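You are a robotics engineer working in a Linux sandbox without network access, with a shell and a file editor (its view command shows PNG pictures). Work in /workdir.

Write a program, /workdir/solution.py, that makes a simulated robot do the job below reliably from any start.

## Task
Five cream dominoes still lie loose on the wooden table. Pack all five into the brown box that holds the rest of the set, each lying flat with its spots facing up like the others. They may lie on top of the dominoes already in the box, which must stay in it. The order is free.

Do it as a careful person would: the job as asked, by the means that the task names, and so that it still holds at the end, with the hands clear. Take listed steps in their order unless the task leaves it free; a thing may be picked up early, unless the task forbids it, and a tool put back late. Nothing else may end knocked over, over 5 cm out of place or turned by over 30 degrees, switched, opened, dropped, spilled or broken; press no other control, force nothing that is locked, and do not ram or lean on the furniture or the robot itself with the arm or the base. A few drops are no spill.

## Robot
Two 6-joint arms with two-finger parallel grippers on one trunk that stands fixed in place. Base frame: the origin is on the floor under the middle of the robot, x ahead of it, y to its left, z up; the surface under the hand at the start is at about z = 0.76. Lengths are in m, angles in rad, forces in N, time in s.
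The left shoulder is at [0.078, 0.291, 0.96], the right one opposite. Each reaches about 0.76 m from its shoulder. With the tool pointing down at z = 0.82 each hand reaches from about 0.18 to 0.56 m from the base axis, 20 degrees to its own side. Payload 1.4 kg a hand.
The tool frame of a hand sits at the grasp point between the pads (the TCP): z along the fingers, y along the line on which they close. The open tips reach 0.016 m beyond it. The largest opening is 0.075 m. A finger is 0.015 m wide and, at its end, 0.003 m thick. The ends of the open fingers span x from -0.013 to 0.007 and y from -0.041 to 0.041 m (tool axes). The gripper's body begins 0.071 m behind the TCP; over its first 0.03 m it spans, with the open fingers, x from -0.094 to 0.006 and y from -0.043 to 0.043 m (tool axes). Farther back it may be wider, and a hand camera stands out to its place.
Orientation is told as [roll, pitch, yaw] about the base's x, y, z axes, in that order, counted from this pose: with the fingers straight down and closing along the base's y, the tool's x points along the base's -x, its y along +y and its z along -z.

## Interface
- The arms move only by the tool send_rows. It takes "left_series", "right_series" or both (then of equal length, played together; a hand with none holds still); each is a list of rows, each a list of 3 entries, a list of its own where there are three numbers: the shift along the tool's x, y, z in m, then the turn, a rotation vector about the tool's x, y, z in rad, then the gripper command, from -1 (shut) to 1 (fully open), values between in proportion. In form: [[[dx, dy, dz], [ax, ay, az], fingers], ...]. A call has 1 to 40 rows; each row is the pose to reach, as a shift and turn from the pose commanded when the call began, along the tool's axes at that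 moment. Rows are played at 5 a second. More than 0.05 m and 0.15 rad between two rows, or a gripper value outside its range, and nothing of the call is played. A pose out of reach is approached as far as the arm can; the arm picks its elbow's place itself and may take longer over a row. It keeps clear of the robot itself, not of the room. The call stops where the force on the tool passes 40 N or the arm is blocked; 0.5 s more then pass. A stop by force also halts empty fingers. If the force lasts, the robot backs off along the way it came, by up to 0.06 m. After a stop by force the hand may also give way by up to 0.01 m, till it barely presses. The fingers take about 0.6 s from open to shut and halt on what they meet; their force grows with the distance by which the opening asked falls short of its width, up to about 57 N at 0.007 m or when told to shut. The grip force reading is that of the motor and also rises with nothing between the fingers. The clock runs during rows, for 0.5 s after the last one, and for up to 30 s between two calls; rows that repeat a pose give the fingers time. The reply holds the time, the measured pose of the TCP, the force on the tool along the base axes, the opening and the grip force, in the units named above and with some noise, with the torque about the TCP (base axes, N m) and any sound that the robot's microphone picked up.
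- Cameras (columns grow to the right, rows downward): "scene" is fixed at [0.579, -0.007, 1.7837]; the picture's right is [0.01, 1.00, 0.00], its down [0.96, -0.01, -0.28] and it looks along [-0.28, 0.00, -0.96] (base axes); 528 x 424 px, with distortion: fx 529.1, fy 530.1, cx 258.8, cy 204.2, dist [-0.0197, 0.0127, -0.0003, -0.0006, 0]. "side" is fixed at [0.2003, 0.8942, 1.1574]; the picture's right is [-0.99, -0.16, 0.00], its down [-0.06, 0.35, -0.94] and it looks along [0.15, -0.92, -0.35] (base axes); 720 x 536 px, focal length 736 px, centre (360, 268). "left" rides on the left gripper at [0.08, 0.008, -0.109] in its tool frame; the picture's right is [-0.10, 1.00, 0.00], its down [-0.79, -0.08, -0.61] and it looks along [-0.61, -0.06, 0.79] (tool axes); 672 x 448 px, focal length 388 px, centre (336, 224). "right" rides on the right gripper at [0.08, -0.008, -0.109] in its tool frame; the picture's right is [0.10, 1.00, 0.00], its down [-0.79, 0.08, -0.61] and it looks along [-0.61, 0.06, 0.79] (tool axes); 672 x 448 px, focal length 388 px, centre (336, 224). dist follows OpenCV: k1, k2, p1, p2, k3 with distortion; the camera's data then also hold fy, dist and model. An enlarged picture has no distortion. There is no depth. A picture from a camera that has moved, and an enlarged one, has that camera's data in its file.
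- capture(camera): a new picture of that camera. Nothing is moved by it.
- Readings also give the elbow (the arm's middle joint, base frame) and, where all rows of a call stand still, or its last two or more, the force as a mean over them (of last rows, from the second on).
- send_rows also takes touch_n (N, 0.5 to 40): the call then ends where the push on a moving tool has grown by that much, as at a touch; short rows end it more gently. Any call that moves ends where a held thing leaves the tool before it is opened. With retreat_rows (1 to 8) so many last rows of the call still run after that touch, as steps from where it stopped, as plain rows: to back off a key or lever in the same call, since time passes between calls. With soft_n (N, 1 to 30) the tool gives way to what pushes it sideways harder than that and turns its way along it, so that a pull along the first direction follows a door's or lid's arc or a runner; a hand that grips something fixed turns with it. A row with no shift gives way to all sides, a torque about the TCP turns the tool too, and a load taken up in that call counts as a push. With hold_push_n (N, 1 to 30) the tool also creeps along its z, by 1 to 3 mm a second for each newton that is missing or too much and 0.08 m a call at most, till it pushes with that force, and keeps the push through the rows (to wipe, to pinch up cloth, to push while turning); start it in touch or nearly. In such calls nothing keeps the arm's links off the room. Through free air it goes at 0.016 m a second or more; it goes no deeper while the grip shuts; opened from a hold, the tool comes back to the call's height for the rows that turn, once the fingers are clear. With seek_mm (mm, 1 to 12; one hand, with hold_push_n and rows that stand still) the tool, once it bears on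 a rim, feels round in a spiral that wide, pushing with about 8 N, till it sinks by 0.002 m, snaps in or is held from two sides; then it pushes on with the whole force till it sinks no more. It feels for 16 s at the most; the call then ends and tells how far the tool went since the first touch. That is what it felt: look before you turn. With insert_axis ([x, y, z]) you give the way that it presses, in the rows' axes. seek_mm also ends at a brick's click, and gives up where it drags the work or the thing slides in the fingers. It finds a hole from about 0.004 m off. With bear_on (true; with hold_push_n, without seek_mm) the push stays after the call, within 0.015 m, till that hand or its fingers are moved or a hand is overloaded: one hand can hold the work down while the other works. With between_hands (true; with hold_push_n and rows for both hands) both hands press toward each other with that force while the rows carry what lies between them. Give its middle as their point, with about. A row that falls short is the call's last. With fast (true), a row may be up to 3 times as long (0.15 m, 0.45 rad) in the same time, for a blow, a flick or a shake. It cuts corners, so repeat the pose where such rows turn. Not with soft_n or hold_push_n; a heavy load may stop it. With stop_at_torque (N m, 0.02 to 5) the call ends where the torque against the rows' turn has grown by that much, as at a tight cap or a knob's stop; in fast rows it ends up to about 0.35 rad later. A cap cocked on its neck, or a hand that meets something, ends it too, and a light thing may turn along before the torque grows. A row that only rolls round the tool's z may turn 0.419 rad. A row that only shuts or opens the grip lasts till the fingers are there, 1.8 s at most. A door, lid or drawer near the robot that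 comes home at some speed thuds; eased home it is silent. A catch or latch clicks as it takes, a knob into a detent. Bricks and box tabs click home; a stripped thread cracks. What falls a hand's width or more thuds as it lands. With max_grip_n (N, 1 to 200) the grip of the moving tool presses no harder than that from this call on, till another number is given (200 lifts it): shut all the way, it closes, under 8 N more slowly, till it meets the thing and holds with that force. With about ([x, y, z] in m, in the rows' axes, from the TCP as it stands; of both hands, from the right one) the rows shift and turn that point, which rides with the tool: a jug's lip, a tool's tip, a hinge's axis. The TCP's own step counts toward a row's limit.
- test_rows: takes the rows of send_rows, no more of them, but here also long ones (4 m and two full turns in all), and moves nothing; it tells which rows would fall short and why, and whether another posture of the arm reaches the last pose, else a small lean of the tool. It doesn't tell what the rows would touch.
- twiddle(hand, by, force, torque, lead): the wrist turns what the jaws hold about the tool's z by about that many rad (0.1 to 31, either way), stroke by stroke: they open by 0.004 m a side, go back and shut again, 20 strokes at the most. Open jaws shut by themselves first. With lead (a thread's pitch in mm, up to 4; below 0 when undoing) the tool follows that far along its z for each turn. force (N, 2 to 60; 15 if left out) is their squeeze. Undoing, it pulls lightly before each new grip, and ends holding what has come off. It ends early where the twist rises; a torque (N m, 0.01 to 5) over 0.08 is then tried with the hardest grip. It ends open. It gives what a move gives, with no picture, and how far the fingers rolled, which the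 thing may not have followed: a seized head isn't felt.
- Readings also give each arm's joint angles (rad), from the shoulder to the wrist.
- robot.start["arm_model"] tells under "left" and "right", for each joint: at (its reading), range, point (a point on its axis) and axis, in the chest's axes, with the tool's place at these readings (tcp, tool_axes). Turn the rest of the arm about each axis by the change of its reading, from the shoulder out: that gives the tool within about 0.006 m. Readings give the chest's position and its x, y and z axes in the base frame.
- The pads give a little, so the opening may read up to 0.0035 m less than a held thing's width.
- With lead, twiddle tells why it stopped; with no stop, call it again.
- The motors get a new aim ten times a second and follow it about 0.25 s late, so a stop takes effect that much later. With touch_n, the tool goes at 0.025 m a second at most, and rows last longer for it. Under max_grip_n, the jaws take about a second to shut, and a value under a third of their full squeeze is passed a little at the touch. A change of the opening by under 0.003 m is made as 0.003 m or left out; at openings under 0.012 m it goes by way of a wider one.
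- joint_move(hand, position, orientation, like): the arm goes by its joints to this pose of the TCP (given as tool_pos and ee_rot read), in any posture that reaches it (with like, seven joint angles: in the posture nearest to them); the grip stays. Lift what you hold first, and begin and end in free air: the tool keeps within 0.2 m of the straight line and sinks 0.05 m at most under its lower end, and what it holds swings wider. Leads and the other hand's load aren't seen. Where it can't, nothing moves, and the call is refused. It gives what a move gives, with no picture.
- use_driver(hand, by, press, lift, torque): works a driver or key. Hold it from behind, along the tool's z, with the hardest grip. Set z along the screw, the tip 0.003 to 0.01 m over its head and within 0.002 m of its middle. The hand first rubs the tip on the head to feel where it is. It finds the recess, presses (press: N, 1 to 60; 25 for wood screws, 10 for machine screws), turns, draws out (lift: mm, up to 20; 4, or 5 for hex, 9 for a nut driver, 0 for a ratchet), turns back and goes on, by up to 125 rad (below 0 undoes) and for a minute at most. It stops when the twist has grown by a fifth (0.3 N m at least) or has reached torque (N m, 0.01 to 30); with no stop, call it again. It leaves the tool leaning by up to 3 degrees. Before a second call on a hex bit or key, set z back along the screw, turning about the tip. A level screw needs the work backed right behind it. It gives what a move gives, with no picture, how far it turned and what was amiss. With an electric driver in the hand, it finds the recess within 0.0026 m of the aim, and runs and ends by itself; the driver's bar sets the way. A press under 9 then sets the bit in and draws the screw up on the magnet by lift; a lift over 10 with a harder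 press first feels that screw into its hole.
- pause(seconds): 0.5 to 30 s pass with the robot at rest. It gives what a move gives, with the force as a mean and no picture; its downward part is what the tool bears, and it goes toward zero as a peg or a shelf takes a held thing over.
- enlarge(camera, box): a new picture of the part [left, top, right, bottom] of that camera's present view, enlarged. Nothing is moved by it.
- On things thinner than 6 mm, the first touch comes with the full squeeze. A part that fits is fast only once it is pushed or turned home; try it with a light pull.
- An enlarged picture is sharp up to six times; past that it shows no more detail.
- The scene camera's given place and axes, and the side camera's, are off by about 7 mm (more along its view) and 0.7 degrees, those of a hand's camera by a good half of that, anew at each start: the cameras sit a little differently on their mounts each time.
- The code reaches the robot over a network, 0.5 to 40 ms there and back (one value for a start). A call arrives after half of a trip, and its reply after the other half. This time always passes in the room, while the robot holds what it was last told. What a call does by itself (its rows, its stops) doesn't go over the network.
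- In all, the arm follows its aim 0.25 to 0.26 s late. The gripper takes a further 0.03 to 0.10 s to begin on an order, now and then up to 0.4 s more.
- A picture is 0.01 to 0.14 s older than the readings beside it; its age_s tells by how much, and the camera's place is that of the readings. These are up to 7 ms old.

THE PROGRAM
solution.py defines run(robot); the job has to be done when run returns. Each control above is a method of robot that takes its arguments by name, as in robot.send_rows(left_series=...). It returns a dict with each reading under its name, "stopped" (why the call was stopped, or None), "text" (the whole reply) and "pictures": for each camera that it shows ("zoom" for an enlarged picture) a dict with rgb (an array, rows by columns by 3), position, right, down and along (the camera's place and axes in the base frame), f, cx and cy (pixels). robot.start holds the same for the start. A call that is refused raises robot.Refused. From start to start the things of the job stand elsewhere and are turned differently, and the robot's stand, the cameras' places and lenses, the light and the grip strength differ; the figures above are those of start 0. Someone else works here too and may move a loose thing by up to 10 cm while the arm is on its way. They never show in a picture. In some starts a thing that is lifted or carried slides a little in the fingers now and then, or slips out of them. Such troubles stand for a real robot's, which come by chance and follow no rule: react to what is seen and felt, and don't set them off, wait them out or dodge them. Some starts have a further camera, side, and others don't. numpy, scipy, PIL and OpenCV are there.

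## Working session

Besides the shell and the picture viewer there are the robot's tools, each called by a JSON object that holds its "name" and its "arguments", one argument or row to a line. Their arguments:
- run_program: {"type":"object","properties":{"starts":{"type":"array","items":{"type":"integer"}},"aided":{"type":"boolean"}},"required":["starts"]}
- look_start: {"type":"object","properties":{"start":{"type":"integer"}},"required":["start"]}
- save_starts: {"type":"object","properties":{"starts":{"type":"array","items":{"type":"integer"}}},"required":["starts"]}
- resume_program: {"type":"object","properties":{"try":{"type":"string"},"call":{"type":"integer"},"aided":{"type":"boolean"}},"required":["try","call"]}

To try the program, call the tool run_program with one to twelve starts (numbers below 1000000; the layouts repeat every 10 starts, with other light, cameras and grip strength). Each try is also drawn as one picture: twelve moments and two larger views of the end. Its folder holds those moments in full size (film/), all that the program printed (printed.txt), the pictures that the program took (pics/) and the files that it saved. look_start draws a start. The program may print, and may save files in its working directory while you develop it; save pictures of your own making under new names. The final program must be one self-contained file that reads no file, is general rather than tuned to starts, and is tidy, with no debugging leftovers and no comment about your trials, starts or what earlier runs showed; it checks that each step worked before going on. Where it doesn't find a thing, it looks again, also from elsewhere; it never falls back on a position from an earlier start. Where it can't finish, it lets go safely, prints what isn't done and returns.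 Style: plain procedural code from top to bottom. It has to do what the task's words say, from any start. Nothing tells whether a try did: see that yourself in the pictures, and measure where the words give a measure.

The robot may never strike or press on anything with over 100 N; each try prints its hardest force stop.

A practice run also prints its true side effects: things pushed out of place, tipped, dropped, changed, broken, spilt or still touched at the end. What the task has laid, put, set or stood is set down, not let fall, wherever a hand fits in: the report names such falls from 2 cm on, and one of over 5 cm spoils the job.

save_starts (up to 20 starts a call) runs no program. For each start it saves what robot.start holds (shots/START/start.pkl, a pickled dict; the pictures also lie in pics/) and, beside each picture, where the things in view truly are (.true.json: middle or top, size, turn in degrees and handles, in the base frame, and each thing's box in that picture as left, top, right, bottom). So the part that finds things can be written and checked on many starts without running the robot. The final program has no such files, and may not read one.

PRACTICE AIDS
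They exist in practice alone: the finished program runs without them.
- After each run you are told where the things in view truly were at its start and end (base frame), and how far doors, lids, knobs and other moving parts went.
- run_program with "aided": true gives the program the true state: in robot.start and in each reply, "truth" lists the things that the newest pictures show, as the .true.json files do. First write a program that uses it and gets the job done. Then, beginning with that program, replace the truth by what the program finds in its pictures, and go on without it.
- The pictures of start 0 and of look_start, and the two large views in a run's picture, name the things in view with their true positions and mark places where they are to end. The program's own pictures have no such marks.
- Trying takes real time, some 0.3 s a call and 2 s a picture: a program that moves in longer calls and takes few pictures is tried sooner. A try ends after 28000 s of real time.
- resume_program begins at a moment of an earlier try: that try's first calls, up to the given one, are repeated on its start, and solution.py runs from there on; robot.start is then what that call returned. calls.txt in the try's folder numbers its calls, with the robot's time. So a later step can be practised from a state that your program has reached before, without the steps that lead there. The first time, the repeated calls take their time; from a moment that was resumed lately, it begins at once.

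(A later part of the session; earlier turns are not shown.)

```bash
cd /workdir/dev && cat src/c_survey.py
```

```text
# ---------------------------------------------------------------- surveying the table

def pale_mask(view, pixel):
    """Where a top view is cream and lighter than its surroundings, and how dark the spots in it are."""
    light = np.log(blur(view[..., 1:].mean(2), 0.7) + 10)
    filled = cv2.morphologyEx(light, cv2.MORPH_CLOSE, np.ones((int(0.004 / pixel) * 2 + 1,) * 2))
    disc = cv2.getStructuringElement(cv2.MORPH_ELLIPSE, (int(0.024 / pixel) * 2 + 1,) * 2)
    return (cv2.morphologyEx(filled, cv2.MORPH_TOPHAT, disc) > 0.2) & (blur(redness(view), 0.7) < 0.07), filled - light


def pale_patches(view, pixel):
    """Middle, yaw and sides of the cream patches that lie on the wood in a top view."""
    labels, count = ndimage.label(ndimage.binary_opening(pale_mask(view, pixel)[0], iterations=round(0.002 / pixel)))
    wood, patches = blur(redness(view), 1.0) > 0.07, []
    for label in range(1, count + 1):
        patch = labels == label
        if not 2e-4 < patch.sum() * pixel ** 2 < 4e-3:
            continue
        distance = ndimage.distance_transform_edt(~patch) * pixel
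        if wood[(distance > 0.005) & (distance < 0.015)].mean() > 0.4:
            middle, sides, angle = cv2.minAreaRect(cv2.findNonZero(patch.astype(np.uint8)))
            yaw = math.radians(angle if sides[0] > sides[1] else angle + 90)
            patches.append((level_pose(*(np.array(middle) - (len(view) - 1) / 2) * pixel, 0, yaw),
                            (np.sort(sides)[::-1] + 1) * pixel))
    return patches


def close_view(robot, overview, place, half):
    """An enlarged scene picture of the square around a place, and that place in the camera's frame."""
    square = apply(inv(camera_pose(overview)) @ place, on_plane(list(itertools.product((-half, half), repeat=2))))
    pixels, (rows, columns) = project(overview, square), overview["rgb"].shape[:2]
    low = np.clip(pixels.min(0), 0, [columns - 30, rows - 30])
    high = np.clip(pixels.max(0), low + 30, [columns, rows])
    picture = robot.enlarge(camera="scene", box=np.r_[low, high].astype(int).tolist())["pictures"]["zoom"]
    return picture, inv(camera_pose(picture)) @ place


def faces_around(picture, plane, half):
    """The faces in a fixed camera's picture, taken to lie in the given plane."""
    faces = read_faces(picture, plane, half)
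    for face in faces:
        face["pose"] = camera_pose(picture) @ face["pose"]
    return faces


def box_around(faces):
    """The pose of the box, from the rows of faces that fill it evenly."""
    yaws = np.array([yaw_of(face["pose"]) for face in faces])
    agree = np.abs(np.sin(yaws[:, None] - yaws)) < 0.08
    in_rows = agree[agree.sum(1).argmax()]
    axes = rot([0, 0, np.angle(np.exp(2j * yaws[in_rows]).sum()) / 2])
    places = np.array([face["pose"][:3, 3] for face in faces])[in_rows] @ axes
    for axis, span in enumerate(2 * BOX_INSIDE - [LENGTH, WIDTH]):
        offsets = places[:, axis] - places[:, axis, None]
        windows = (offsets >= 0) & (offsets < span)
        places = places[windows[windows.sum(1).argmax()]]
    if len(places) < 7:
        return None
    return pose(axes, axes @ [*(places.min(0) + places.max(0))[:2] / 2, LAYER])


def in_box(world, place, margin=0.0):
    return (np.abs(apply(inv(world["box"]), place[:3, 3])[:2]) < BOX_INSIDE + margin).all()


def survey_box(robot, world, overview, place):
    """Renew the box's pose and the map of the faces in it. Heights come from the hand cameras."""
    for _ in range(3):
        faces = faces_around(*close_view(robot, overview, place, 0.19), 0.19)
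        rows = [face for face in faces if face["whole"] and face["name"] not in world["names"]]
        box = box_around(rows) if rows else None
        if box is None:
            continue
        if apart(box, place) < 0.04:
            break
        place = level_pose(*box[:3, 3])
    else:
        raise Setback("the box is not to be seen")
    if world["box"] is not None:
        box = turned_like(box, world["box"])
        for known in [*world["cells"].values(), *world["ours"].values()]:
            known["pose"] = box @ inv(world["box"]) @ known["pose"]
    world["box"] = box
    for face in faces:
        if not face["whole"] or not in_box(world, face["pose"], BOX_WALL):
            continue
        name = face["name"]
        if name in world["names"]:
            if name not in world["ours"] or apart(world["ours"][name]["pose"], face["pose"]) > 0.012:
                world["ours"][name] = {"name": name, "pose": face["pose"] @ level_pose(0, 0, THICK), "checked": False}
        elif name in world["cells"] and apart(world["cells"][name]["pose"], face["pose"]) < 0.015:
            world["cells"][name]["pose"] = level_pose(*face["pose"][:2, 3], world["cells"][name]["pose"][2, 3], yaw_of(face["pose"]))
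        elif all(apart(cell["pose"], face["pose"]) > 0.02 or not cell["checked"] for cell in world["cells"].values()):
            world["cells"].setdefault(name, {"name": name, "pose": face["pose"], "checked": False})


def survey(robot, world):
    """Find the box and the loose dominoes with the scene camera."""
    overview = robot.capture(camera="scene")["pictures"]["scene"]
    middle, pixel = level_pose(0.45, 0, TABLE + THICK), 0.002
    view = top_view(overview, inv(camera_pose(overview)) @ middle, 0.66, pixel)
    pale, spots = pale_mask(view, pixel)
    densest = cv2.minMaxLoc(blur(ndimage.binary_closing(pale, iterations=3) * spots, 0.05 / pixel))[3]
    survey_box(robot, world, overview,
               middle @ level_pose(*(np.array(densest) - (len(view) - 1) / 2) * pixel, LAYER - TABLE - THICK))
    earlier, world["loose"] = world["loose"], []
    for patch, _ in pale_patches(view, pixel):
        place = middle @ patch
        if in_box(world, place, 0.003) or not 0.17 < place[0, 3] < 0.9:
            continue
        same = [domino for domino in earlier if domino["name"] and apart(domino["pose"], place) < 0.003
                and abs(math.sin(yaw_of(domino["pose"]) - yaw_of(place))) < 0.08]
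        for domino in same or identify(*close_view(robot, overview, place, 0.07)):
            note_loose(world, domino)


def note_loose(world, domino):
    if not in_box(world, domino["pose"], BOX_WALL) and all(apart(domino["pose"], other["pose"]) > 0.01 for other in world["loose"]):
        world["loose"].append(domino)
        world["ours"].pop(domino["name"], None)


def identify(picture, plane):
    """The dominoes in the middle of an enlarged picture. One whose spots don't show has no name."""
    place = camera_pose(picture) @ plane
    faces = [face for face in faces_around(picture, plane, 0.07) if apart(face["pose"], place) < 0.04]
    if faces:
        return [{"name": face["name"] if face["whole"] else None, "pose": face["pose"]} for face in faces]
    return [{"name": None, "pose": place @ patch} for patch, sides in pale_patches(top_view(picture, plane, 0.07, 0.001), 0.001)
            if math.hypot(*patch[:2, 3]) < 0.02 and abs(sides[0] - LENGTH) < 0.009 and sides[1] < WIDTH + 0.009]


# ---------------------------------------------------------------- looking with the hand

def look_at(arm, domino, search):
    """Look at a domino with the hand camera, and tell whether it is "there", "moved", "gone" or "in glare".

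    A small difference from where it should show is the arm's error; a large one is the domino's.
    """
    tool, picture, known = true_pose(arm), hand_picture(arm), domino["pose"]
    camera = tool @ arm["mount"]
    plane = inv(camera) @ known
    faces = [face for face in read_faces(picture, plane, search + 0.04) if len(face["sites"]) >= 5]
    for face in faces:
        face["pose"] = turned_like(camera @ fit_face(face, plane), known)
    faces = [face for face in faces if face["name"] == domino["name"] or apart(face["pose"], known) < 0.025]
    if not faces:
        return "in glare" if np.median(top_view(picture, plane, WIDTH / 3).min(2)) > 190 else "gone"
    face = min(faces, key=lambda face: apart(face["pose"], known))
    if face["whole"] and len(face["sites"]) > sum(domino["name"] or ()):
        domino["name"] = face["name"]
    seen = face["pose"]
    change = inv(known) @ seen
    moved = apart(seen, known) > min(search, 0.025) or abs(yaw_of(change)) > 0.15 or tilt_of(change) > 0.15
    if moved:
        on_table = tilt_of(seen) < 0.15 and seen[2, 3] < TABLE + 1.8 * THICK
        domino["pose"] = level_pose(*seen[:2, 3], TABLE + THICK, yaw_of(seen)) if on_table else seen
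    note_true_pose(arm, domino["pose"] @ inv(seen) @ tool, domino["pose"])
    return "moved" if moved else "there"


def look_at_held(arm, picture, load):
    """Renew the pose of the held domino in the tool's frame. Returns whether its face was seen."""
    for swing in (0, 0.35, -0.35):
        plane = inv(arm["mount"]) @ pose(rot([0, swing, 0]) @ load["pose"][:3, :3], load["pose"][:3, 3])
        for face in read_faces(picture, plane, 0.05):
            seen = turned_like(arm["mount"] @ fit_face(face, plane), load["pose"])
            shift = np.linalg.norm(seen[:3, 3] - load["pose"][:3, 3])
            between_pads = abs(seen[1, 3]) < 0.005 and np.abs(seen[1, :2]).max() > 0.99
            named = face["whole"] and face["name"] == load["name"]
            if between_pads and len(face["sites"]) >= 6 and shift < (0.04 if named else 0.008):
                load["pose"] = seen
                return True
    return False


def pair_with_map(world, faces, camera):
    """Faces in a hand picture with their entries in the map: by name or, if part hidden, by place."""
    marks = [*world["cells"].values(), *(world["ours"][name] for name in world["ours"] if is_packed(world, name))]
    pairs = []
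    for face, mark in itertools.product(faces, marks):
        seen = camera @ face["pose"]
        named = face["whole"] and face["name"] == mark["name"]
        placed = mark["checked"] and len(face["sites"]) >= 6 and apart(seen, mark["pose"]) < 0.01
        covered = any(other is not mark and apart(other["pose"], mark["pose"]) < 0.02
                      and other["pose"][2, 3] > mark["pose"][2, 3] for other in marks)
        if (named or placed and not covered) and abs(math.sin(yaw_of(seen) - yaw_of(mark["pose"]))) < (0.4 if named else 0.08):
            pairs.append((face, mark))
    return pairs


def on_a_layer(seen):
    """The pose of a face that lies level, at the height of its layer; None if it is between layers."""
    height = LAYER + THICK * round((seen[2, 3] - LAYER) / THICK)
    return level_pose(*seen[:2, 3], height, yaw_of(seen)) if abs(seen[2, 3] - height) < 0.003 else None


def look_in_box(arm, world, picture, place, held=None):
    """Find the true hand from the faces in the box around a place, and note how those lie.

    Returns whether enough of them showed.
    """
    tool = true_pose(arm)
    plane = inv(tool @ arm["mount"]) @ level_pose(*place[:2, 3], LAYER)
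    faces = [face for face in read_faces(picture, plane, 0.16) if face["name"] != held]
    pairs = pair_with_map(world, faces, tool @ arm["mount"])
    if not pairs:
        return False
    axes = fit_axes([face for face, _ in pairs], plane)
    upright = Rotation.align_vectors([0, 0, 1], (tool @ arm["mount"])[:3, :3] @ axes[:, 2])[0].as_matrix()
    tool = pose(upright @ tool[:3, :3], tool[:3, 3])
    seen = np.array([turned_like(tool @ arm["mount"] @ lay_out(face, axes)[0], mark["pose"]) for face, mark in pairs])
    mapped = np.array([mark["pose"] for _, mark in pairs])
    turn = np.median([yaw_of(inv(a) @ b) for a, b in zip(seen, mapped)])
    shifts = mapped[:, :3, 3] - seen[:, :3, 3] @ rot([0, 0, turn]).T
    agree = np.linalg.norm((shifts - np.median(shifts, 0))[:, :2], axis=1) < 0.005
    known = agree & [mark["checked"] for _, mark in pairs]
    if known.any() and sum(len(face["sites"]) for (face, _), good in zip(pairs, agree) if good) >= 10:
        lift = np.median(shifts[known, 2])
    elif agree.sum() >= 7:
        heights = np.sort(seen[agree, 2, 3])
        lift = LAYER - np.median(heights[np.abs(heights - heights[-2]) < 0.004])
    else:
        return False
    correction = level_pose(*np.median(shifts[agree, :2], 0), lift, turn)
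    note_true_pose(arm, correction @ tool, place)

    for (face, mark), where, good in zip(pairs, correction @ seen, agree):
        if good and not mark["checked"] and on_a_layer(where) is not None:
            mark["pose"][2, 3], mark["checked"] = on_a_layer(where)[2, 3], True
    camera = correction @ tool @ arm["mount"]
    for face in faces:
        if face["whole"] and face["name"] in world["names"]:
            alone, level = camera @ fit_face(face, plane), on_a_layer(camera @ lay_out(face, axes)[0])
            if in_box(world, alone, BOX_WALL):
                flat = level is not None and tilt_of(alone) < 0.06
                world["ours"][face["name"]] = {"name": face["name"], "pose": level if flat else alone, "checked": True}
    return True


def is_packed(world, name):
    """Whether a hand camera has seen this domino lie flat, spots up, inside the box."""
    domino = world["ours"][name]
    return (domino["checked"] and tilt_of(domino["pose"]) < 0.06 and domino["pose"][2, 3] < RIM + 0.004
            and all(in_box(world, level_pose(*corner), 0.003) for corner in corners(domino["pose"])))
```

```bash
cd /workdir/dev && cat src/d_plan.py
```

```text
# ---------------------------------------------------------------- planning

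def hand_points(arm, opening):
    """Points on the outside of the fingers, the gripper's body and the camera, in the tool's frame."""
    points = []
    for back in (0, 0.005, 0.01, 0.017, 0.025, 0.035, 0.045, 0.058, 0.075):
        front = -0.007 - 0.85 * back - 1.4 * max(back - 0.058, 0)
        inner, outer = opening / 2, opening / 2 + 0.003 + 0.25 * back
        points += itertools.product(np.linspace(front, 0.007, 2 + int((0.007 - front) / 0.009)),
                                    (-outer, -inner, inner, outer), [TIP[2] - back])
    side = 0.053 + 0.16 * opening
    points += itertools.product(np.linspace(-0.097, 0.015, 8), np.linspace(-side, side, 9), (-0.062, -0.1))
    camera = itertools.product((-0.014, 0, 0.014), (-0.014, 0, 0.014), (-0.028, -0.012, 0.003))
    return np.vstack([points, apply(arm["mount"], list(camera))])


def outline(domino):
    """Points round the upper and lower edges of a domino."""
    return apply(domino, list(itertools.product(np.linspace(-LENGTH / 2, LENGTH / 2, 7),
                                                np.linspace(-WIDTH / 2, WIDTH / 2, 4), (-THICK, 0))))


def obstacles(world, but=None):
    """Blocks for the hand to keep off, as inverse poses and half sizes."""
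    blocks = [(level_pose(0, 0, 0.8), [0.17, 0.44, 0.07])]
    outside, height = BOX_INSIDE + BOX_WALL, (RIM - TABLE) / 2
    for side in (-1, 1):
        middle = side * (BOX_INSIDE + BOX_WALL / 2)
        blocks.append((world["box"] @ level_pose(middle[0], 0, RIM - LAYER - height), [BOX_WALL / 2, outside[1], height]))
        blocks.append((world["box"] @ level_pose(0, middle[1], RIM - LAYER - height), [outside[0], BOX_WALL / 2, height]))
    for domino in [*world["loose"], *world["ours"].values()]:
        if domino is not but:
            blocks.append((domino["pose"] @ level_pose(0, 0, -THICK / 2), [LENGTH / 2, WIDTH / 2, THICK / 2]))
    if but is not None and in_box(world, but["pose"], BOX_WALL):
        blocks += [(cell["pose"] @ level_pose(0, 0, -THICK), [LENGTH / 2, WIDTH / 2, THICK / 2])
                   for cell in world["cells"].values() if apart(cell["pose"], but["pose"]) < 0.07]
    return np.array([inv(frame) for frame, _ in blocks]), np.array([half for _, half in blocks])


def clearance(points, blocks):
    frames, halves = blocks
    local = points @ frames[:, :3, :3].transpose(0, 2, 1) + frames[:, None, :3, 3]
    return math.sqrt((np.maximum(np.abs(local) - halves[:, None], 0) ** 2).sum(2).min())


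def hover_pose(arm, tool):
    """A tool pose above this one, from which the camera has the place well in view."""
    hover = tool_pose(arm, raised(joints_for(arm, tool), HOVER))
    back = np.r_[tool[:2, 0], 0]
    hover[:3, 3] += back * max((inv(hover) @ tool)[0, 3] + 0.01, 0) / (back @ back)
    return hover


def strain(arm, tool):
    """The cost of holding the true hand at this pose and above it; infinite where it can't be done."""
    cost = 0
    for q in (joints_for(arm, tool), true_joints(arm, tool)):
        if any((p < LOWEST).any() or (p > HIGHEST).any() for p in (q, raised(q, NEAR))):
            return math.inf
        cost += 20 * max(0.7 - q[2], 0) ** 2 + 2 * max(abs(q[5]) - 1.4, 0) + 0.1 * abs(q[5]) + 0.3 * abs(q[4])
    hover = hover_pose(arm, tool)
    q, camera = true_joints(arm, hover), (hover @ arm["mount"])[:2, 3]
    if (q < LOWEST).any() or (q > HIGHEST).any():
        return math.inf
    return cost if math.hypot(*camera - arm["base"][:2]) > 0.11 else math.inf


def tightness(arm, tool, points, blocks):
    """The cost of bringing these points of the hand down to this pose among the blocks."""
    q = joints_for(arm, tool)
    swept = np.vstack([apply(tool_pose(arm, raised(q, height)), points) for height in (0, 0.012, 0.03)])
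    room = clearance(swept, blocks)
    return 4 * max(1 - room / 0.013, 0) ** 2 if room > 0.003 else math.inf


def free_slots(world):
    """Places for a domino on the top layer, with their costs, the cheapest first."""
    cells = [cell["pose"] for cell in world["cells"].values() if cell["checked"] and abs(cell["pose"][2, 3] - LAYER) < 0.004]
    taken = [domino["pose"] for domino in world["ours"].values() if domino["pose"][2, 3] > LAYER + 0.002]
    roomy = [cell for cell in cells if all(apart(cell, other) > 0.058 for other in taken)]
    options = [(0, cell[:2, 3], 0) for cell in cells]
    for a, b in itertools.combinations(cells, 2):
        along, across = np.abs((inv(a) @ b)[:2, 3])
        if along < LENGTH + 0.01 and across < 0.006:
            options.append((1, (a + b)[:2, 3] / 2, 0))
        elif along < 0.006 and across < WIDTH + 0.013:
            options.append((3, (a + b)[:2, 3] / 2, math.pi / 2))
    slots = []
    for cost, middle, turn in options:
        slot = level_pose(*middle, LAYER + THICK, yaw_of(world["box"]) + turn)
        if all(apart(slot, other) > WIDTH for other in taken):
            cost += 0.1 * (TO_PACK - 1 - len(taken)) * sum(apart(slot, cell) < 0.058 for cell in roomy)
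            slots += [(cost, slot), (cost, slot @ level_pose(0, 0, 0, math.pi))]
    return sorted(slots, key=lambda entry: entry[0])


def laying_pose(held, width, slot, tip):
    """The tool pose that sets a held domino on a slot, tipped about the closing line if need be."""
    axes = slot[:3, :3] @ held[:3, :3].T @ rot([0, tip, 0])
    tool = pose(axes, slot[:3, 3] - axes @ held[:3, 3])
    fingertips = list(itertools.product((-TIP[0], TIP[0]), (-width / 2, width / 2), [TIP[2]]))
    tool[2, 3] += slot[2, 3] - THICK - apply(tool, np.vstack([corners(held), fingertips]))[:, 2].min()
    return tool


def plan_laying(arm, held, width, slots, blocks, limit=math.inf):
    """The cheapest way to lay a held domino on one of the slots, if one costs less than the limit."""
    shapes = [(cost, gap, np.vstack([hand_points(arm, width + gap), outline(held)])) for cost, gap in ((0, 0.016), (0.5, 0.008))]
    best = None
    for tip_cost, tip in ((0, 0), (2, 0.12), (2, -0.12), (5, 0.25), (5, -0.25)):
        for slot_cost, slot in slots:
            if tip_cost + slot_cost >= limit:
                break
            tool = laying_pose(held, width, slot, tip)
            reach_cost = tip_cost + slot_cost + strain(arm, tool)
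            for gap_cost, gap, points in shapes:
                if reach_cost + gap_cost < limit:
                    cost = reach_cost + gap_cost + tightness(arm, tool, points, blocks)
                    if cost < limit:
                        limit, best = cost, {"cost": cost, "slot": slot, "tip": tip, "gap": gap, "tool": tool}
    return best


def grasps():
    """Tool poses in a domino's frame, with their costs and the width between the pads.

    A pitched hand reaches farther, and farther still if it comes askew, so that the closing
    fingers turn the domino into line. "held" is the domino's pose in the tool's frame after that.
    """
    for quarter, pitch in itertools.product(range(4), np.radians(np.arange(0, 51, 5))):
        lengthwise, axes = quarter % 2, rot([0, -pitch, 0]) @ DOWN
        shifts = (0,) if lengthwise else (0, -0.01, 0.013)
        skews = (0,) if lengthwise or pitch < 0.6 else (0, -0.3, 0.3, -0.6, 0.6)
        for shift, skew in itertools.product(shifts, skews):
            square = level_pose(0, 0, 0, quarter * math.pi / 2) @ pose(axes, [shift - 0.005, 0, TIP_GAP - THICK] - axes @ TIP)
            yield {"cost": 1.5 * lengthwise + 80 * abs(shift) + 2 * pitch + 4 * pitch ** 2 + 6 * abs(skew),
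                   "grasp": level_pose(0, 0, 0, skew) @ square, "held": inv(square),
                   "width": LENGTH if lengthwise else WIDTH, "span": LENGTH if lengthwise else WIDTH + 0.04 * abs(skew),
                   "margin": 0.024 if pitch < 0.5 else 0.036}


def past_trouble(world, arm, tool):
    """The cost of trying again what has gone wrong before."""
    return sum(1 + 3 * (hand == arm["hand"] and angle_between(tried, tool) < 0.15)
               for hand, tried in world["trouble"] if apart(tried, tool) < 0.03)


def plan_packing(arms, world, dominoes):
    """The cheapest choice of arm, domino, grasp and slot, or None."""
    slots, options = free_slots(world), []
    for arm, domino in itertools.product(arms, dominoes):
        if apart(domino["pose"], level_pose(*arm["base"])) < 0.75:
            for option in grasps():
                tool = domino["pose"] @ option["grasp"]
                option["cost"] += strain(arm, tool) + past_trouble(world, arm, tool) + (0 if domino["name"] else 3)
                options.append({**option, "arm": arm, "domino": domino})
    best, limit = None, math.inf
    for option in sorted(options, key=lambda option: option["cost"]):
        if not slots or option["cost"] + slots[0][0] >= limit:
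            break
        arm, domino = option["arm"], option["domino"]
        blocks, tool = obstacles(world, domino), domino["pose"] @ option["grasp"]
        openings = [min(option["span"] + gap, FULL_OPENING) for gap in (option["margin"], 0.012)]
        cost, opening = min((option["cost"] + extra + tightness(arm, tool, hand_points(arm, opening), blocks), opening)
                            for extra, opening in enumerate(openings))
        laying = plan_laying(arm, option["held"], option["width"], slots, blocks, limit - cost) if cost < limit else None
        if laying:
            limit = cost + laying["cost"]
            best = {**option, "cost": limit, "opening": opening, "laying": laying}
    return best
```

```bash
cd /workdir/dev && cat src/e_job.py; cat src/z_debug.py; cat build.sh ed.py
```

```text
# ---------------------------------------------------------------- looking around

def visit_viewpoints(arm, place):
    """Take the hand camera to one view of a place after another."""
    offset = place[:2, 3] - arm["base"][:2]
    turn, lean = math.atan2(offset[1], offset[0]), np.clip(3 * (np.linalg.norm(offset) - 0.52), 0, 0.4)
    outward = np.array([math.cos(turn), math.sin(turn), 0])
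    for short, twist in ((0.07, 0), (0.06, 1.2), (0.06, -1.2), (0.13, 0.5), (0.03, -0.5)):
        axes = hand_axes(turn, -lean, 0, twist)
        view = pose(axes, place[:3, 3] - axes @ [-short, 0, 0.11])
        view[2, 3] = max(view[2, 3], RIM + HOVER)
        view[:3, 3] += outward * max(0.25 - apart(view, level_pose(*arm["base"])), 0)
        while joints_for(arm, view)[2] < 0.6:
            view[:3, 3] -= 0.01 * outward
        rise(arm, RIM + HOVER - 0.01)
        glide(arm, joints_for(arm, view))
        yield


def view_box(arm, world, place, enough):
    """Look at a place in the box from one viewpoint after another, until enough says so."""
    for _ in visit_viewpoints(arm, place):
        if look_in_box(arm, world, hand_picture(arm), place) and enough():
            return


def inspect_box(arms, world):
    """Learn the heights of the faces in the box, and how the dominoes lie that have been added."""
    def mapped(share):
        return np.mean([cell["checked"] for cell in world["cells"].values()]) >= share

    for arm, share in zip(arms, (0.5, 0.85)):
        if not arm["errors"] or not mapped(0.5):
            view_box(arm, world, world["box"], lambda: mapped(share))
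            park(arm)
    for name in list(world["ours"]):
        place = world["ours"][name]["pose"]
        for arm in sorted(arms, key=lambda arm: apart(level_pose(*arm["base"]), place)):
            if not world["ours"][name]["checked"]:
                view_box(arm, world, place, lambda: world["ours"][name]["checked"])
                park(arm)


def search_table(arms, world):
    """Look with the hand cameras for dominoes that the scene camera does not show."""
    for arm in arms:
        for x, y in ((0.3, 0.42), (0.55, 0.42), (0.6, 0.12), (0.3, 0.12)):
            place = level_pose(x, y * arm["side"], TABLE + THICK)
            next(visit_viewpoints(arm, place))
            camera = true_pose(arm) @ arm["mount"]
            for face in read_faces(hand_picture(arm), inv(camera) @ place, 0.18):
                if face["whole"] and face["name"] not in [*world["cells"], *(domino["name"] for domino in world["loose"])]:
                    note_loose(world, {"name": face["name"], "pose": camera @ face["pose"]})
        view_box(arm, world, world["box"], lambda: len(world["ours"]) + len(world["loose"]) >= TO_PACK)
        park(arm)


def find_domino(arm, world, domino):
    """Get a clear look at a domino, from here or else from other viewpoints."""
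    for _ in itertools.chain([None], visit_viewpoints(arm, domino["pose"])):
        if look_at(arm, domino, 0.11) in ("there", "moved") and domino["name"]:
            return
    world["blanks"].append(domino["pose"])
    raise Setback("no domino shows there")


# ---------------------------------------------------------------- the steps of a round

def steer(arm, target, height, look, slack):
    """Bring the true hand to a height above a pose, by moving and looking in turn.

    target gives that pose, which a look may change; slack is how far off the hand may stay.
    """
    for attempt in range(5):
        goal = raised(true_joints(arm, target()), height)
        glide(arm, goal, 0.012)
        settle(arm, goal, 0.6 * slack)
        look()
        wanted = tool_pose(arm, raised(true_joints(arm, target()), height))
        allowed = slack * (1 + 0.3 * attempt)
        if (abs(wanted[2, 3] - arm["read"][2, 3]) < allowed and apart(wanted, arm["read"]) < 2 * allowed
                and angle_between(wanted, arm["read"]) < 22 * allowed):
            return
    raise Setback("the hand does not get to where it should")


def hover_over_domino(world, job):
    """Go above the job's domino, and return the job that suits what the hand sees there."""
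    arm, domino = job["arm"], job["domino"]
    for attempt in range(5):
        tool = domino["pose"] @ job["grasp"]
        goal = true_joints(arm, hover_pose(arm, tool))
        there = tool_pose(arm, goal)
        if attempt and apart(there, arm["read"]) < 0.03 and angle_between(there, arm["read"]) < 0.2:
            return job
        world["trying"] = (arm["hand"], tool)
        glide(arm, goal)
        if attempt:
            look_at(arm, domino, 0.11)
        else:
            find_domino(arm, world, domino)
        job = plan_packing([arm], world, [domino])
        if job is None:
            raise Setback("no grasp of this hand suits the domino")
    raise Setback("no grasp settles")


def take(job):
    """Close in on the domino and grip it. Returns it with its pose in the tool's frame."""
    arm, domino = job["arm"], job["domino"]

    def look():
        sight = look_at(arm, domino, 0.015)
        if sight in ("moved", "gone"):
            raise Setback(f"the domino has {sight}")

    arm["opening"] = job["opening"]
    steer(arm, lambda: domino["pose"] @ job["grasp"], NEAR, look, 0.003)
    steer(arm, lambda: domino["pose"] @ job["grasp"], 0, look, 0.0012)
    load = {"name": domino["name"], "pose": job["held"].copy(), "width": job["width"]}
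    load["pose"][[0, 2], 3] = (inv(true_pose(arm)) @ domino["pose"])[[0, 2], 3]
    set_fingers(arm, 0)
    check_grip(arm, load)
    return load


def holds(arm, load):
    return -0.005 < arm["width"] - load["width"] < 0.003


def check_grip(arm, load):
    if not holds(arm, load):
        raise Setback("the domino is not between the fingers")


def lowest_point(tool, load):
    return min(corners(tool @ load["pose"])[:, 2].min(), apply(tool, TIP)[2])


def lift(arm, load):
    """Raise the held domino until it clears the box's rim and all that it may meet on the way."""
    goal = raised(arm["q"], max(CARRY - lowest_point(true_pose(arm), load), 0.015))
    glide(arm, goal, 0.012)
    settle(arm, goal, 0.003)


def set_down(arm, load, goal, gap):
    """Lower the held domino to these joint angles, let it go and rise."""
    glide(arm, goal, 0.006)
    settle(arm, goal, 0.001)
    check_grip(arm, load)
    set_fingers(arm, load["width"] + gap)
    glide(arm, raised(arm["q"], 0.04), 0.01)
    set_fingers(arm, FULL_OPENING)


def lay(arm, world, load):
    """Carry the held domino to the box and set it down on the top layer. Returns where."""
    lift(arm, load)
    look_at_held(arm, hand_picture(arm), load)
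    laying = None

    def target():
        return laying_pose(load["pose"], load["width"], laying["slot"], laying["tip"])

    def look():
        picture = hand_picture(arm)
        check_grip(arm, load)
        look_at_held(arm, picture, load)
        look_in_box(arm, world, picture, laying["slot"], load["name"])

    for _ in range(4):
        laying = plan_laying(arm, load["pose"], load["width"], free_slots(world), obstacles(world))
        if laying is None:
            raise Setback("no place in the box suits this grip")
        goal = raised(true_joints(arm, target()), CARRY - LAYER)
        if apart(tool_pose(arm, goal), arm["read"]) < 0.015 and angle_between(tool_pose(arm, goal), arm["read"]) < 0.15:
            break
        glide(arm, goal, 0.03)
        look()
    steer(arm, target, 0.006, look, 0.002)
    set_down(arm, load, true_joints(arm, target()), laying["gap"])
    return laying["slot"]


def put_back(arm, load, tool, floor):
    """Set the held domino down where it was taken, with the tool as it was there."""
    lift(arm, load)
    goal = raised(true_joints(arm, tool), floor - lowest_point(tool, load))
    glide(arm, raised(goal, CARRY + THICK - floor), 0.03)
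    set_down(arm, load, goal, 0.012)


def pack_one(world, job):
    arm, domino = job["arm"], job["domino"]
    load = take(hover_over_domino(world, job))
    name, tool = load["name"], true_pose(arm)
    floor = lowest_point(tool, load)
    world["names"].add(name)
    world["ours"].pop(name, None)
    world["loose"] = [other for other in world["loose"] if other is not domino]
    try:
        slot = lay(arm, world, load)
    except Setback:
        if arm["opening"] == 0 and holds(arm, load):
            put_back(arm, load, tool, floor)
        raise
    world["ours"][name] = {"name": name, "pose": slot, "checked": False}
    look_in_box(arm, world, hand_picture(arm), slot)
    if not world["ours"][name]["checked"]:
        view_box(arm, world, slot, lambda: world["ours"][name]["checked"])
    if not is_packed(world, name):
        raise Setback("the domino does not show flat in the box")


def count_packed(world):
    return sum(is_packed(world, name) for name in world["ours"])


def unpacked(world):
    """The dominoes that lie loose, or askew in the box."""
    return ([domino for domino in world["loose"]
             if domino["name"] or all(apart(domino["pose"], blank) > 0.01 for blank in world["blanks"])]
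            + [domino for name, domino in world["ours"].items() if domino["checked"] and not is_packed(world, name)])


def play_round(robot, arms, world):
    """Take stock, then pack one domino. Returns whether there is more to try."""
    for arm in arms:
        park(arm)
    survey(robot, world)
    inspect_box(arms, world)
    if count_packed(world) >= TO_PACK:
        return False
    if not unpacked(world):
        search_table(arms, world)
    job = plan_packing(arms, world, unpacked(world))
    if job:
        pack_one(world, job)
    return job is not None


def run(robot):
    arms = [make_arm(robot, hand) for hand in ("left", "right")]
    world = {"box": None, "cells": {}, "loose": [], "names": set(), "ours": {}, "blanks": [], "trouble": [], "trying": None}
    for arm in arms:
        try:
            calibrate_mount(arm)
            park(arm)
        except Setback as setback:
            print("Setback:", setback)
    for _ in range(ROUNDS):
        world["trying"] = None
        try:
            if not play_round(robot, arms, world):
                break
        except Setback as setback:
            print("Setback:", setback)
            world["trouble"] += [world["trying"]] if world["trying"] else []
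    for arm in arms:
        try:
            park(arm)
        except Setback as setback:
            print("Setback:", setback)
    packed = count_packed(world)
    print("All five dominoes are packed." if packed >= TO_PACK else f"Not done: only {packed} of {TO_PACK} dominoes are seen packed.")


# ======== development tracing (not part of the final program) ========
import functools, pickle, time, traceback
np.set_printoptions(precision=1, suppress=True, linewidth=200)
_LOG = []; _S = {"t": 0, "truth": {}}
class _Proxy:
    def __init__(s, r): s._r = r; s.start = r.start; s.Refused = r.Refused
    def __getattr__(s, n):
        f = getattr(s._r, n)
        def g(**k):
            try: rep = f(**k)
            except s.Refused as e:
                print("   REFUSED", n, e); _LOG.append((n, k, str(e))); raise
            _LOG.append((n, k, rep)); _S["t"] = rep.get("time", _S["t"])
            for t in rep.get("truth") or []: _S["truth"][t["name"]] = t
            if rep.get("stopped"): print("   STOPPED", rep["stopped"])
            return rep
        return g
_OUT = []; _print = print
def _p(*a): _OUT.append(" ".join(["[%5.1f #%d]" % (_S["t"], len(_LOG)), *map(str, a)]))
def print(*a): _p("!!", *a); _print("%d#%d" % (_S["t"], len(_LOG)), *a)
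def _d(T): return "(%.0f %.0f %.1f y%.0f t%.1f)" % (*T[:3, 3] * 1000, math.degrees(yaw_of(T)), math.degrees(tilt_of(T)))
def _e(arm): e = error_near(arm, arm["read"]); return "err %s %s bend %.2f" % (e[:3] * 1000, np.degrees(e[3:]), arm["q"][2])
def _trace(name, show):
    if name not in globals(): return
    f = globals()[name]
    @functools.wraps(f)
    def g(*a, **k):
        t0 = time.process_time(); n0 = len(_LOG); r = f(*a, **k); _S["n"] = len(_LOG) - n0; _S["cpu"] = time.process_time() - t0
        m = show(r, *a, **k)
        if m: _p(name, m)
        return r
    globals()[name] = g
def _lay(l): return l and "slot %s tip %.2f gap %.3f c%.1f" % (_d(l["slot"]), l["tip"], l["gap"], l["cost"])
_trace("calibrate_mount", lambda r, arm: "%s %s calls %d" % (arm["hand"], arm["mount"][:3, 3] * 1000, _S["n"]))
_trace("survey", lambda r, robot, w: "box %s faces %d loose %s" % (_d(w["box"]), len(w["cells"]), [(d["name"], _d(d["pose"])) for d in w["loose"]]))
_trace("plan_packing", lambda j, *a, **k: None if len(a) > 3 else "none" if not j else "%s %s c%.1f w%.3f open %.3f pitch %.0f grasp %s %s cpu %.1f" % (j["arm"]["hand"], j["domino"]["name"], j["cost"], j["width"], j["opening"], 180 - math.degrees(tilt_of(j["grasp"])), _d(j["grasp"]), _lay(j["laying"]), _S["cpu"]))
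_trace("look_at", lambda r, arm, d, *a, **k: "%s %s %s tool-in-dom %s %s" % (d["name"], r, _d(d["pose"]), apply(inv(d["pose"]) @ true_pose(arm), TIP) * 1000, _e(arm)))
_trace("look_at_held", lambda r, arm, p, l: "%s %s %s w%.4f" % (r, l["pose"][:3, 3] * 1000, "pitch %.1f roll %.1f" % (math.degrees(math.asin(l["pose"][0, 2])), math.degrees(math.asin(l["pose"][1, 2]))), arm["width"]))
_trace("look_in_box", lambda r, arm, w, *a, **k: "%s %s tipz %.1f checked %d ours %s" % (r, _e(arm), apply(true_pose(arm), TIP)[2] * 1000, sum(f["checked"] for f in w["cells"].values()), [_d(f["pose"]) for f in list(w["ours"].values())[-1:] if f["checked"]]))
_trace("settle", lambda r, arm, goal, *a: _S["n"] and "n=%d miss %s" % (_S["n"], (arm["read"] - tool_pose(arm, goal))[:3, 3] * 1000))
_READS = []; _rf = read_faces
def read_faces(p, plane, half):
    import sys; _READS.append((len(_LOG), sys._getframe(1).f_code.co_name, plane, half)); return _rf(p, plane, half)
_run = run
def run(robot):
    try: _run(_Proxy(robot))
    except Exception: print(traceback.format_exc())
    _p("end"); open("trace.txt", "w").write("\n".join(_OUT) + "\n")
    pickle.dump((robot.start, _LOG), open("log.pkl", "wb")); pickle.dump(_READS, open("reads.pkl", "wb"))
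#!/bin/bash
cd /workdir/dev/src
cat [a-y]_*.py > ../main.py
if [ "$1" = final ]; then cp ../main.py /workdir/solution.py; else cat ../main.py z_debug.py $1 > /workdir/solution.py; fi
python3 -c "import ast;ast.parse(open('/workdir/solution.py').read())" && wc -l /workdir/solution.py
def sub(path,old,new):
    path='/workdir/dev/src/'+{'A':'a_base.py','B':'b_vision.py','C':'c_survey.py','D':'d_plan.py','E':'e_job.py','Z':'z_debug.py'}[path]
    s=open(path).read();assert s.count(old)==1,(path,old,s.count(old));open(path,'w').write(s.replace(old,new))
```

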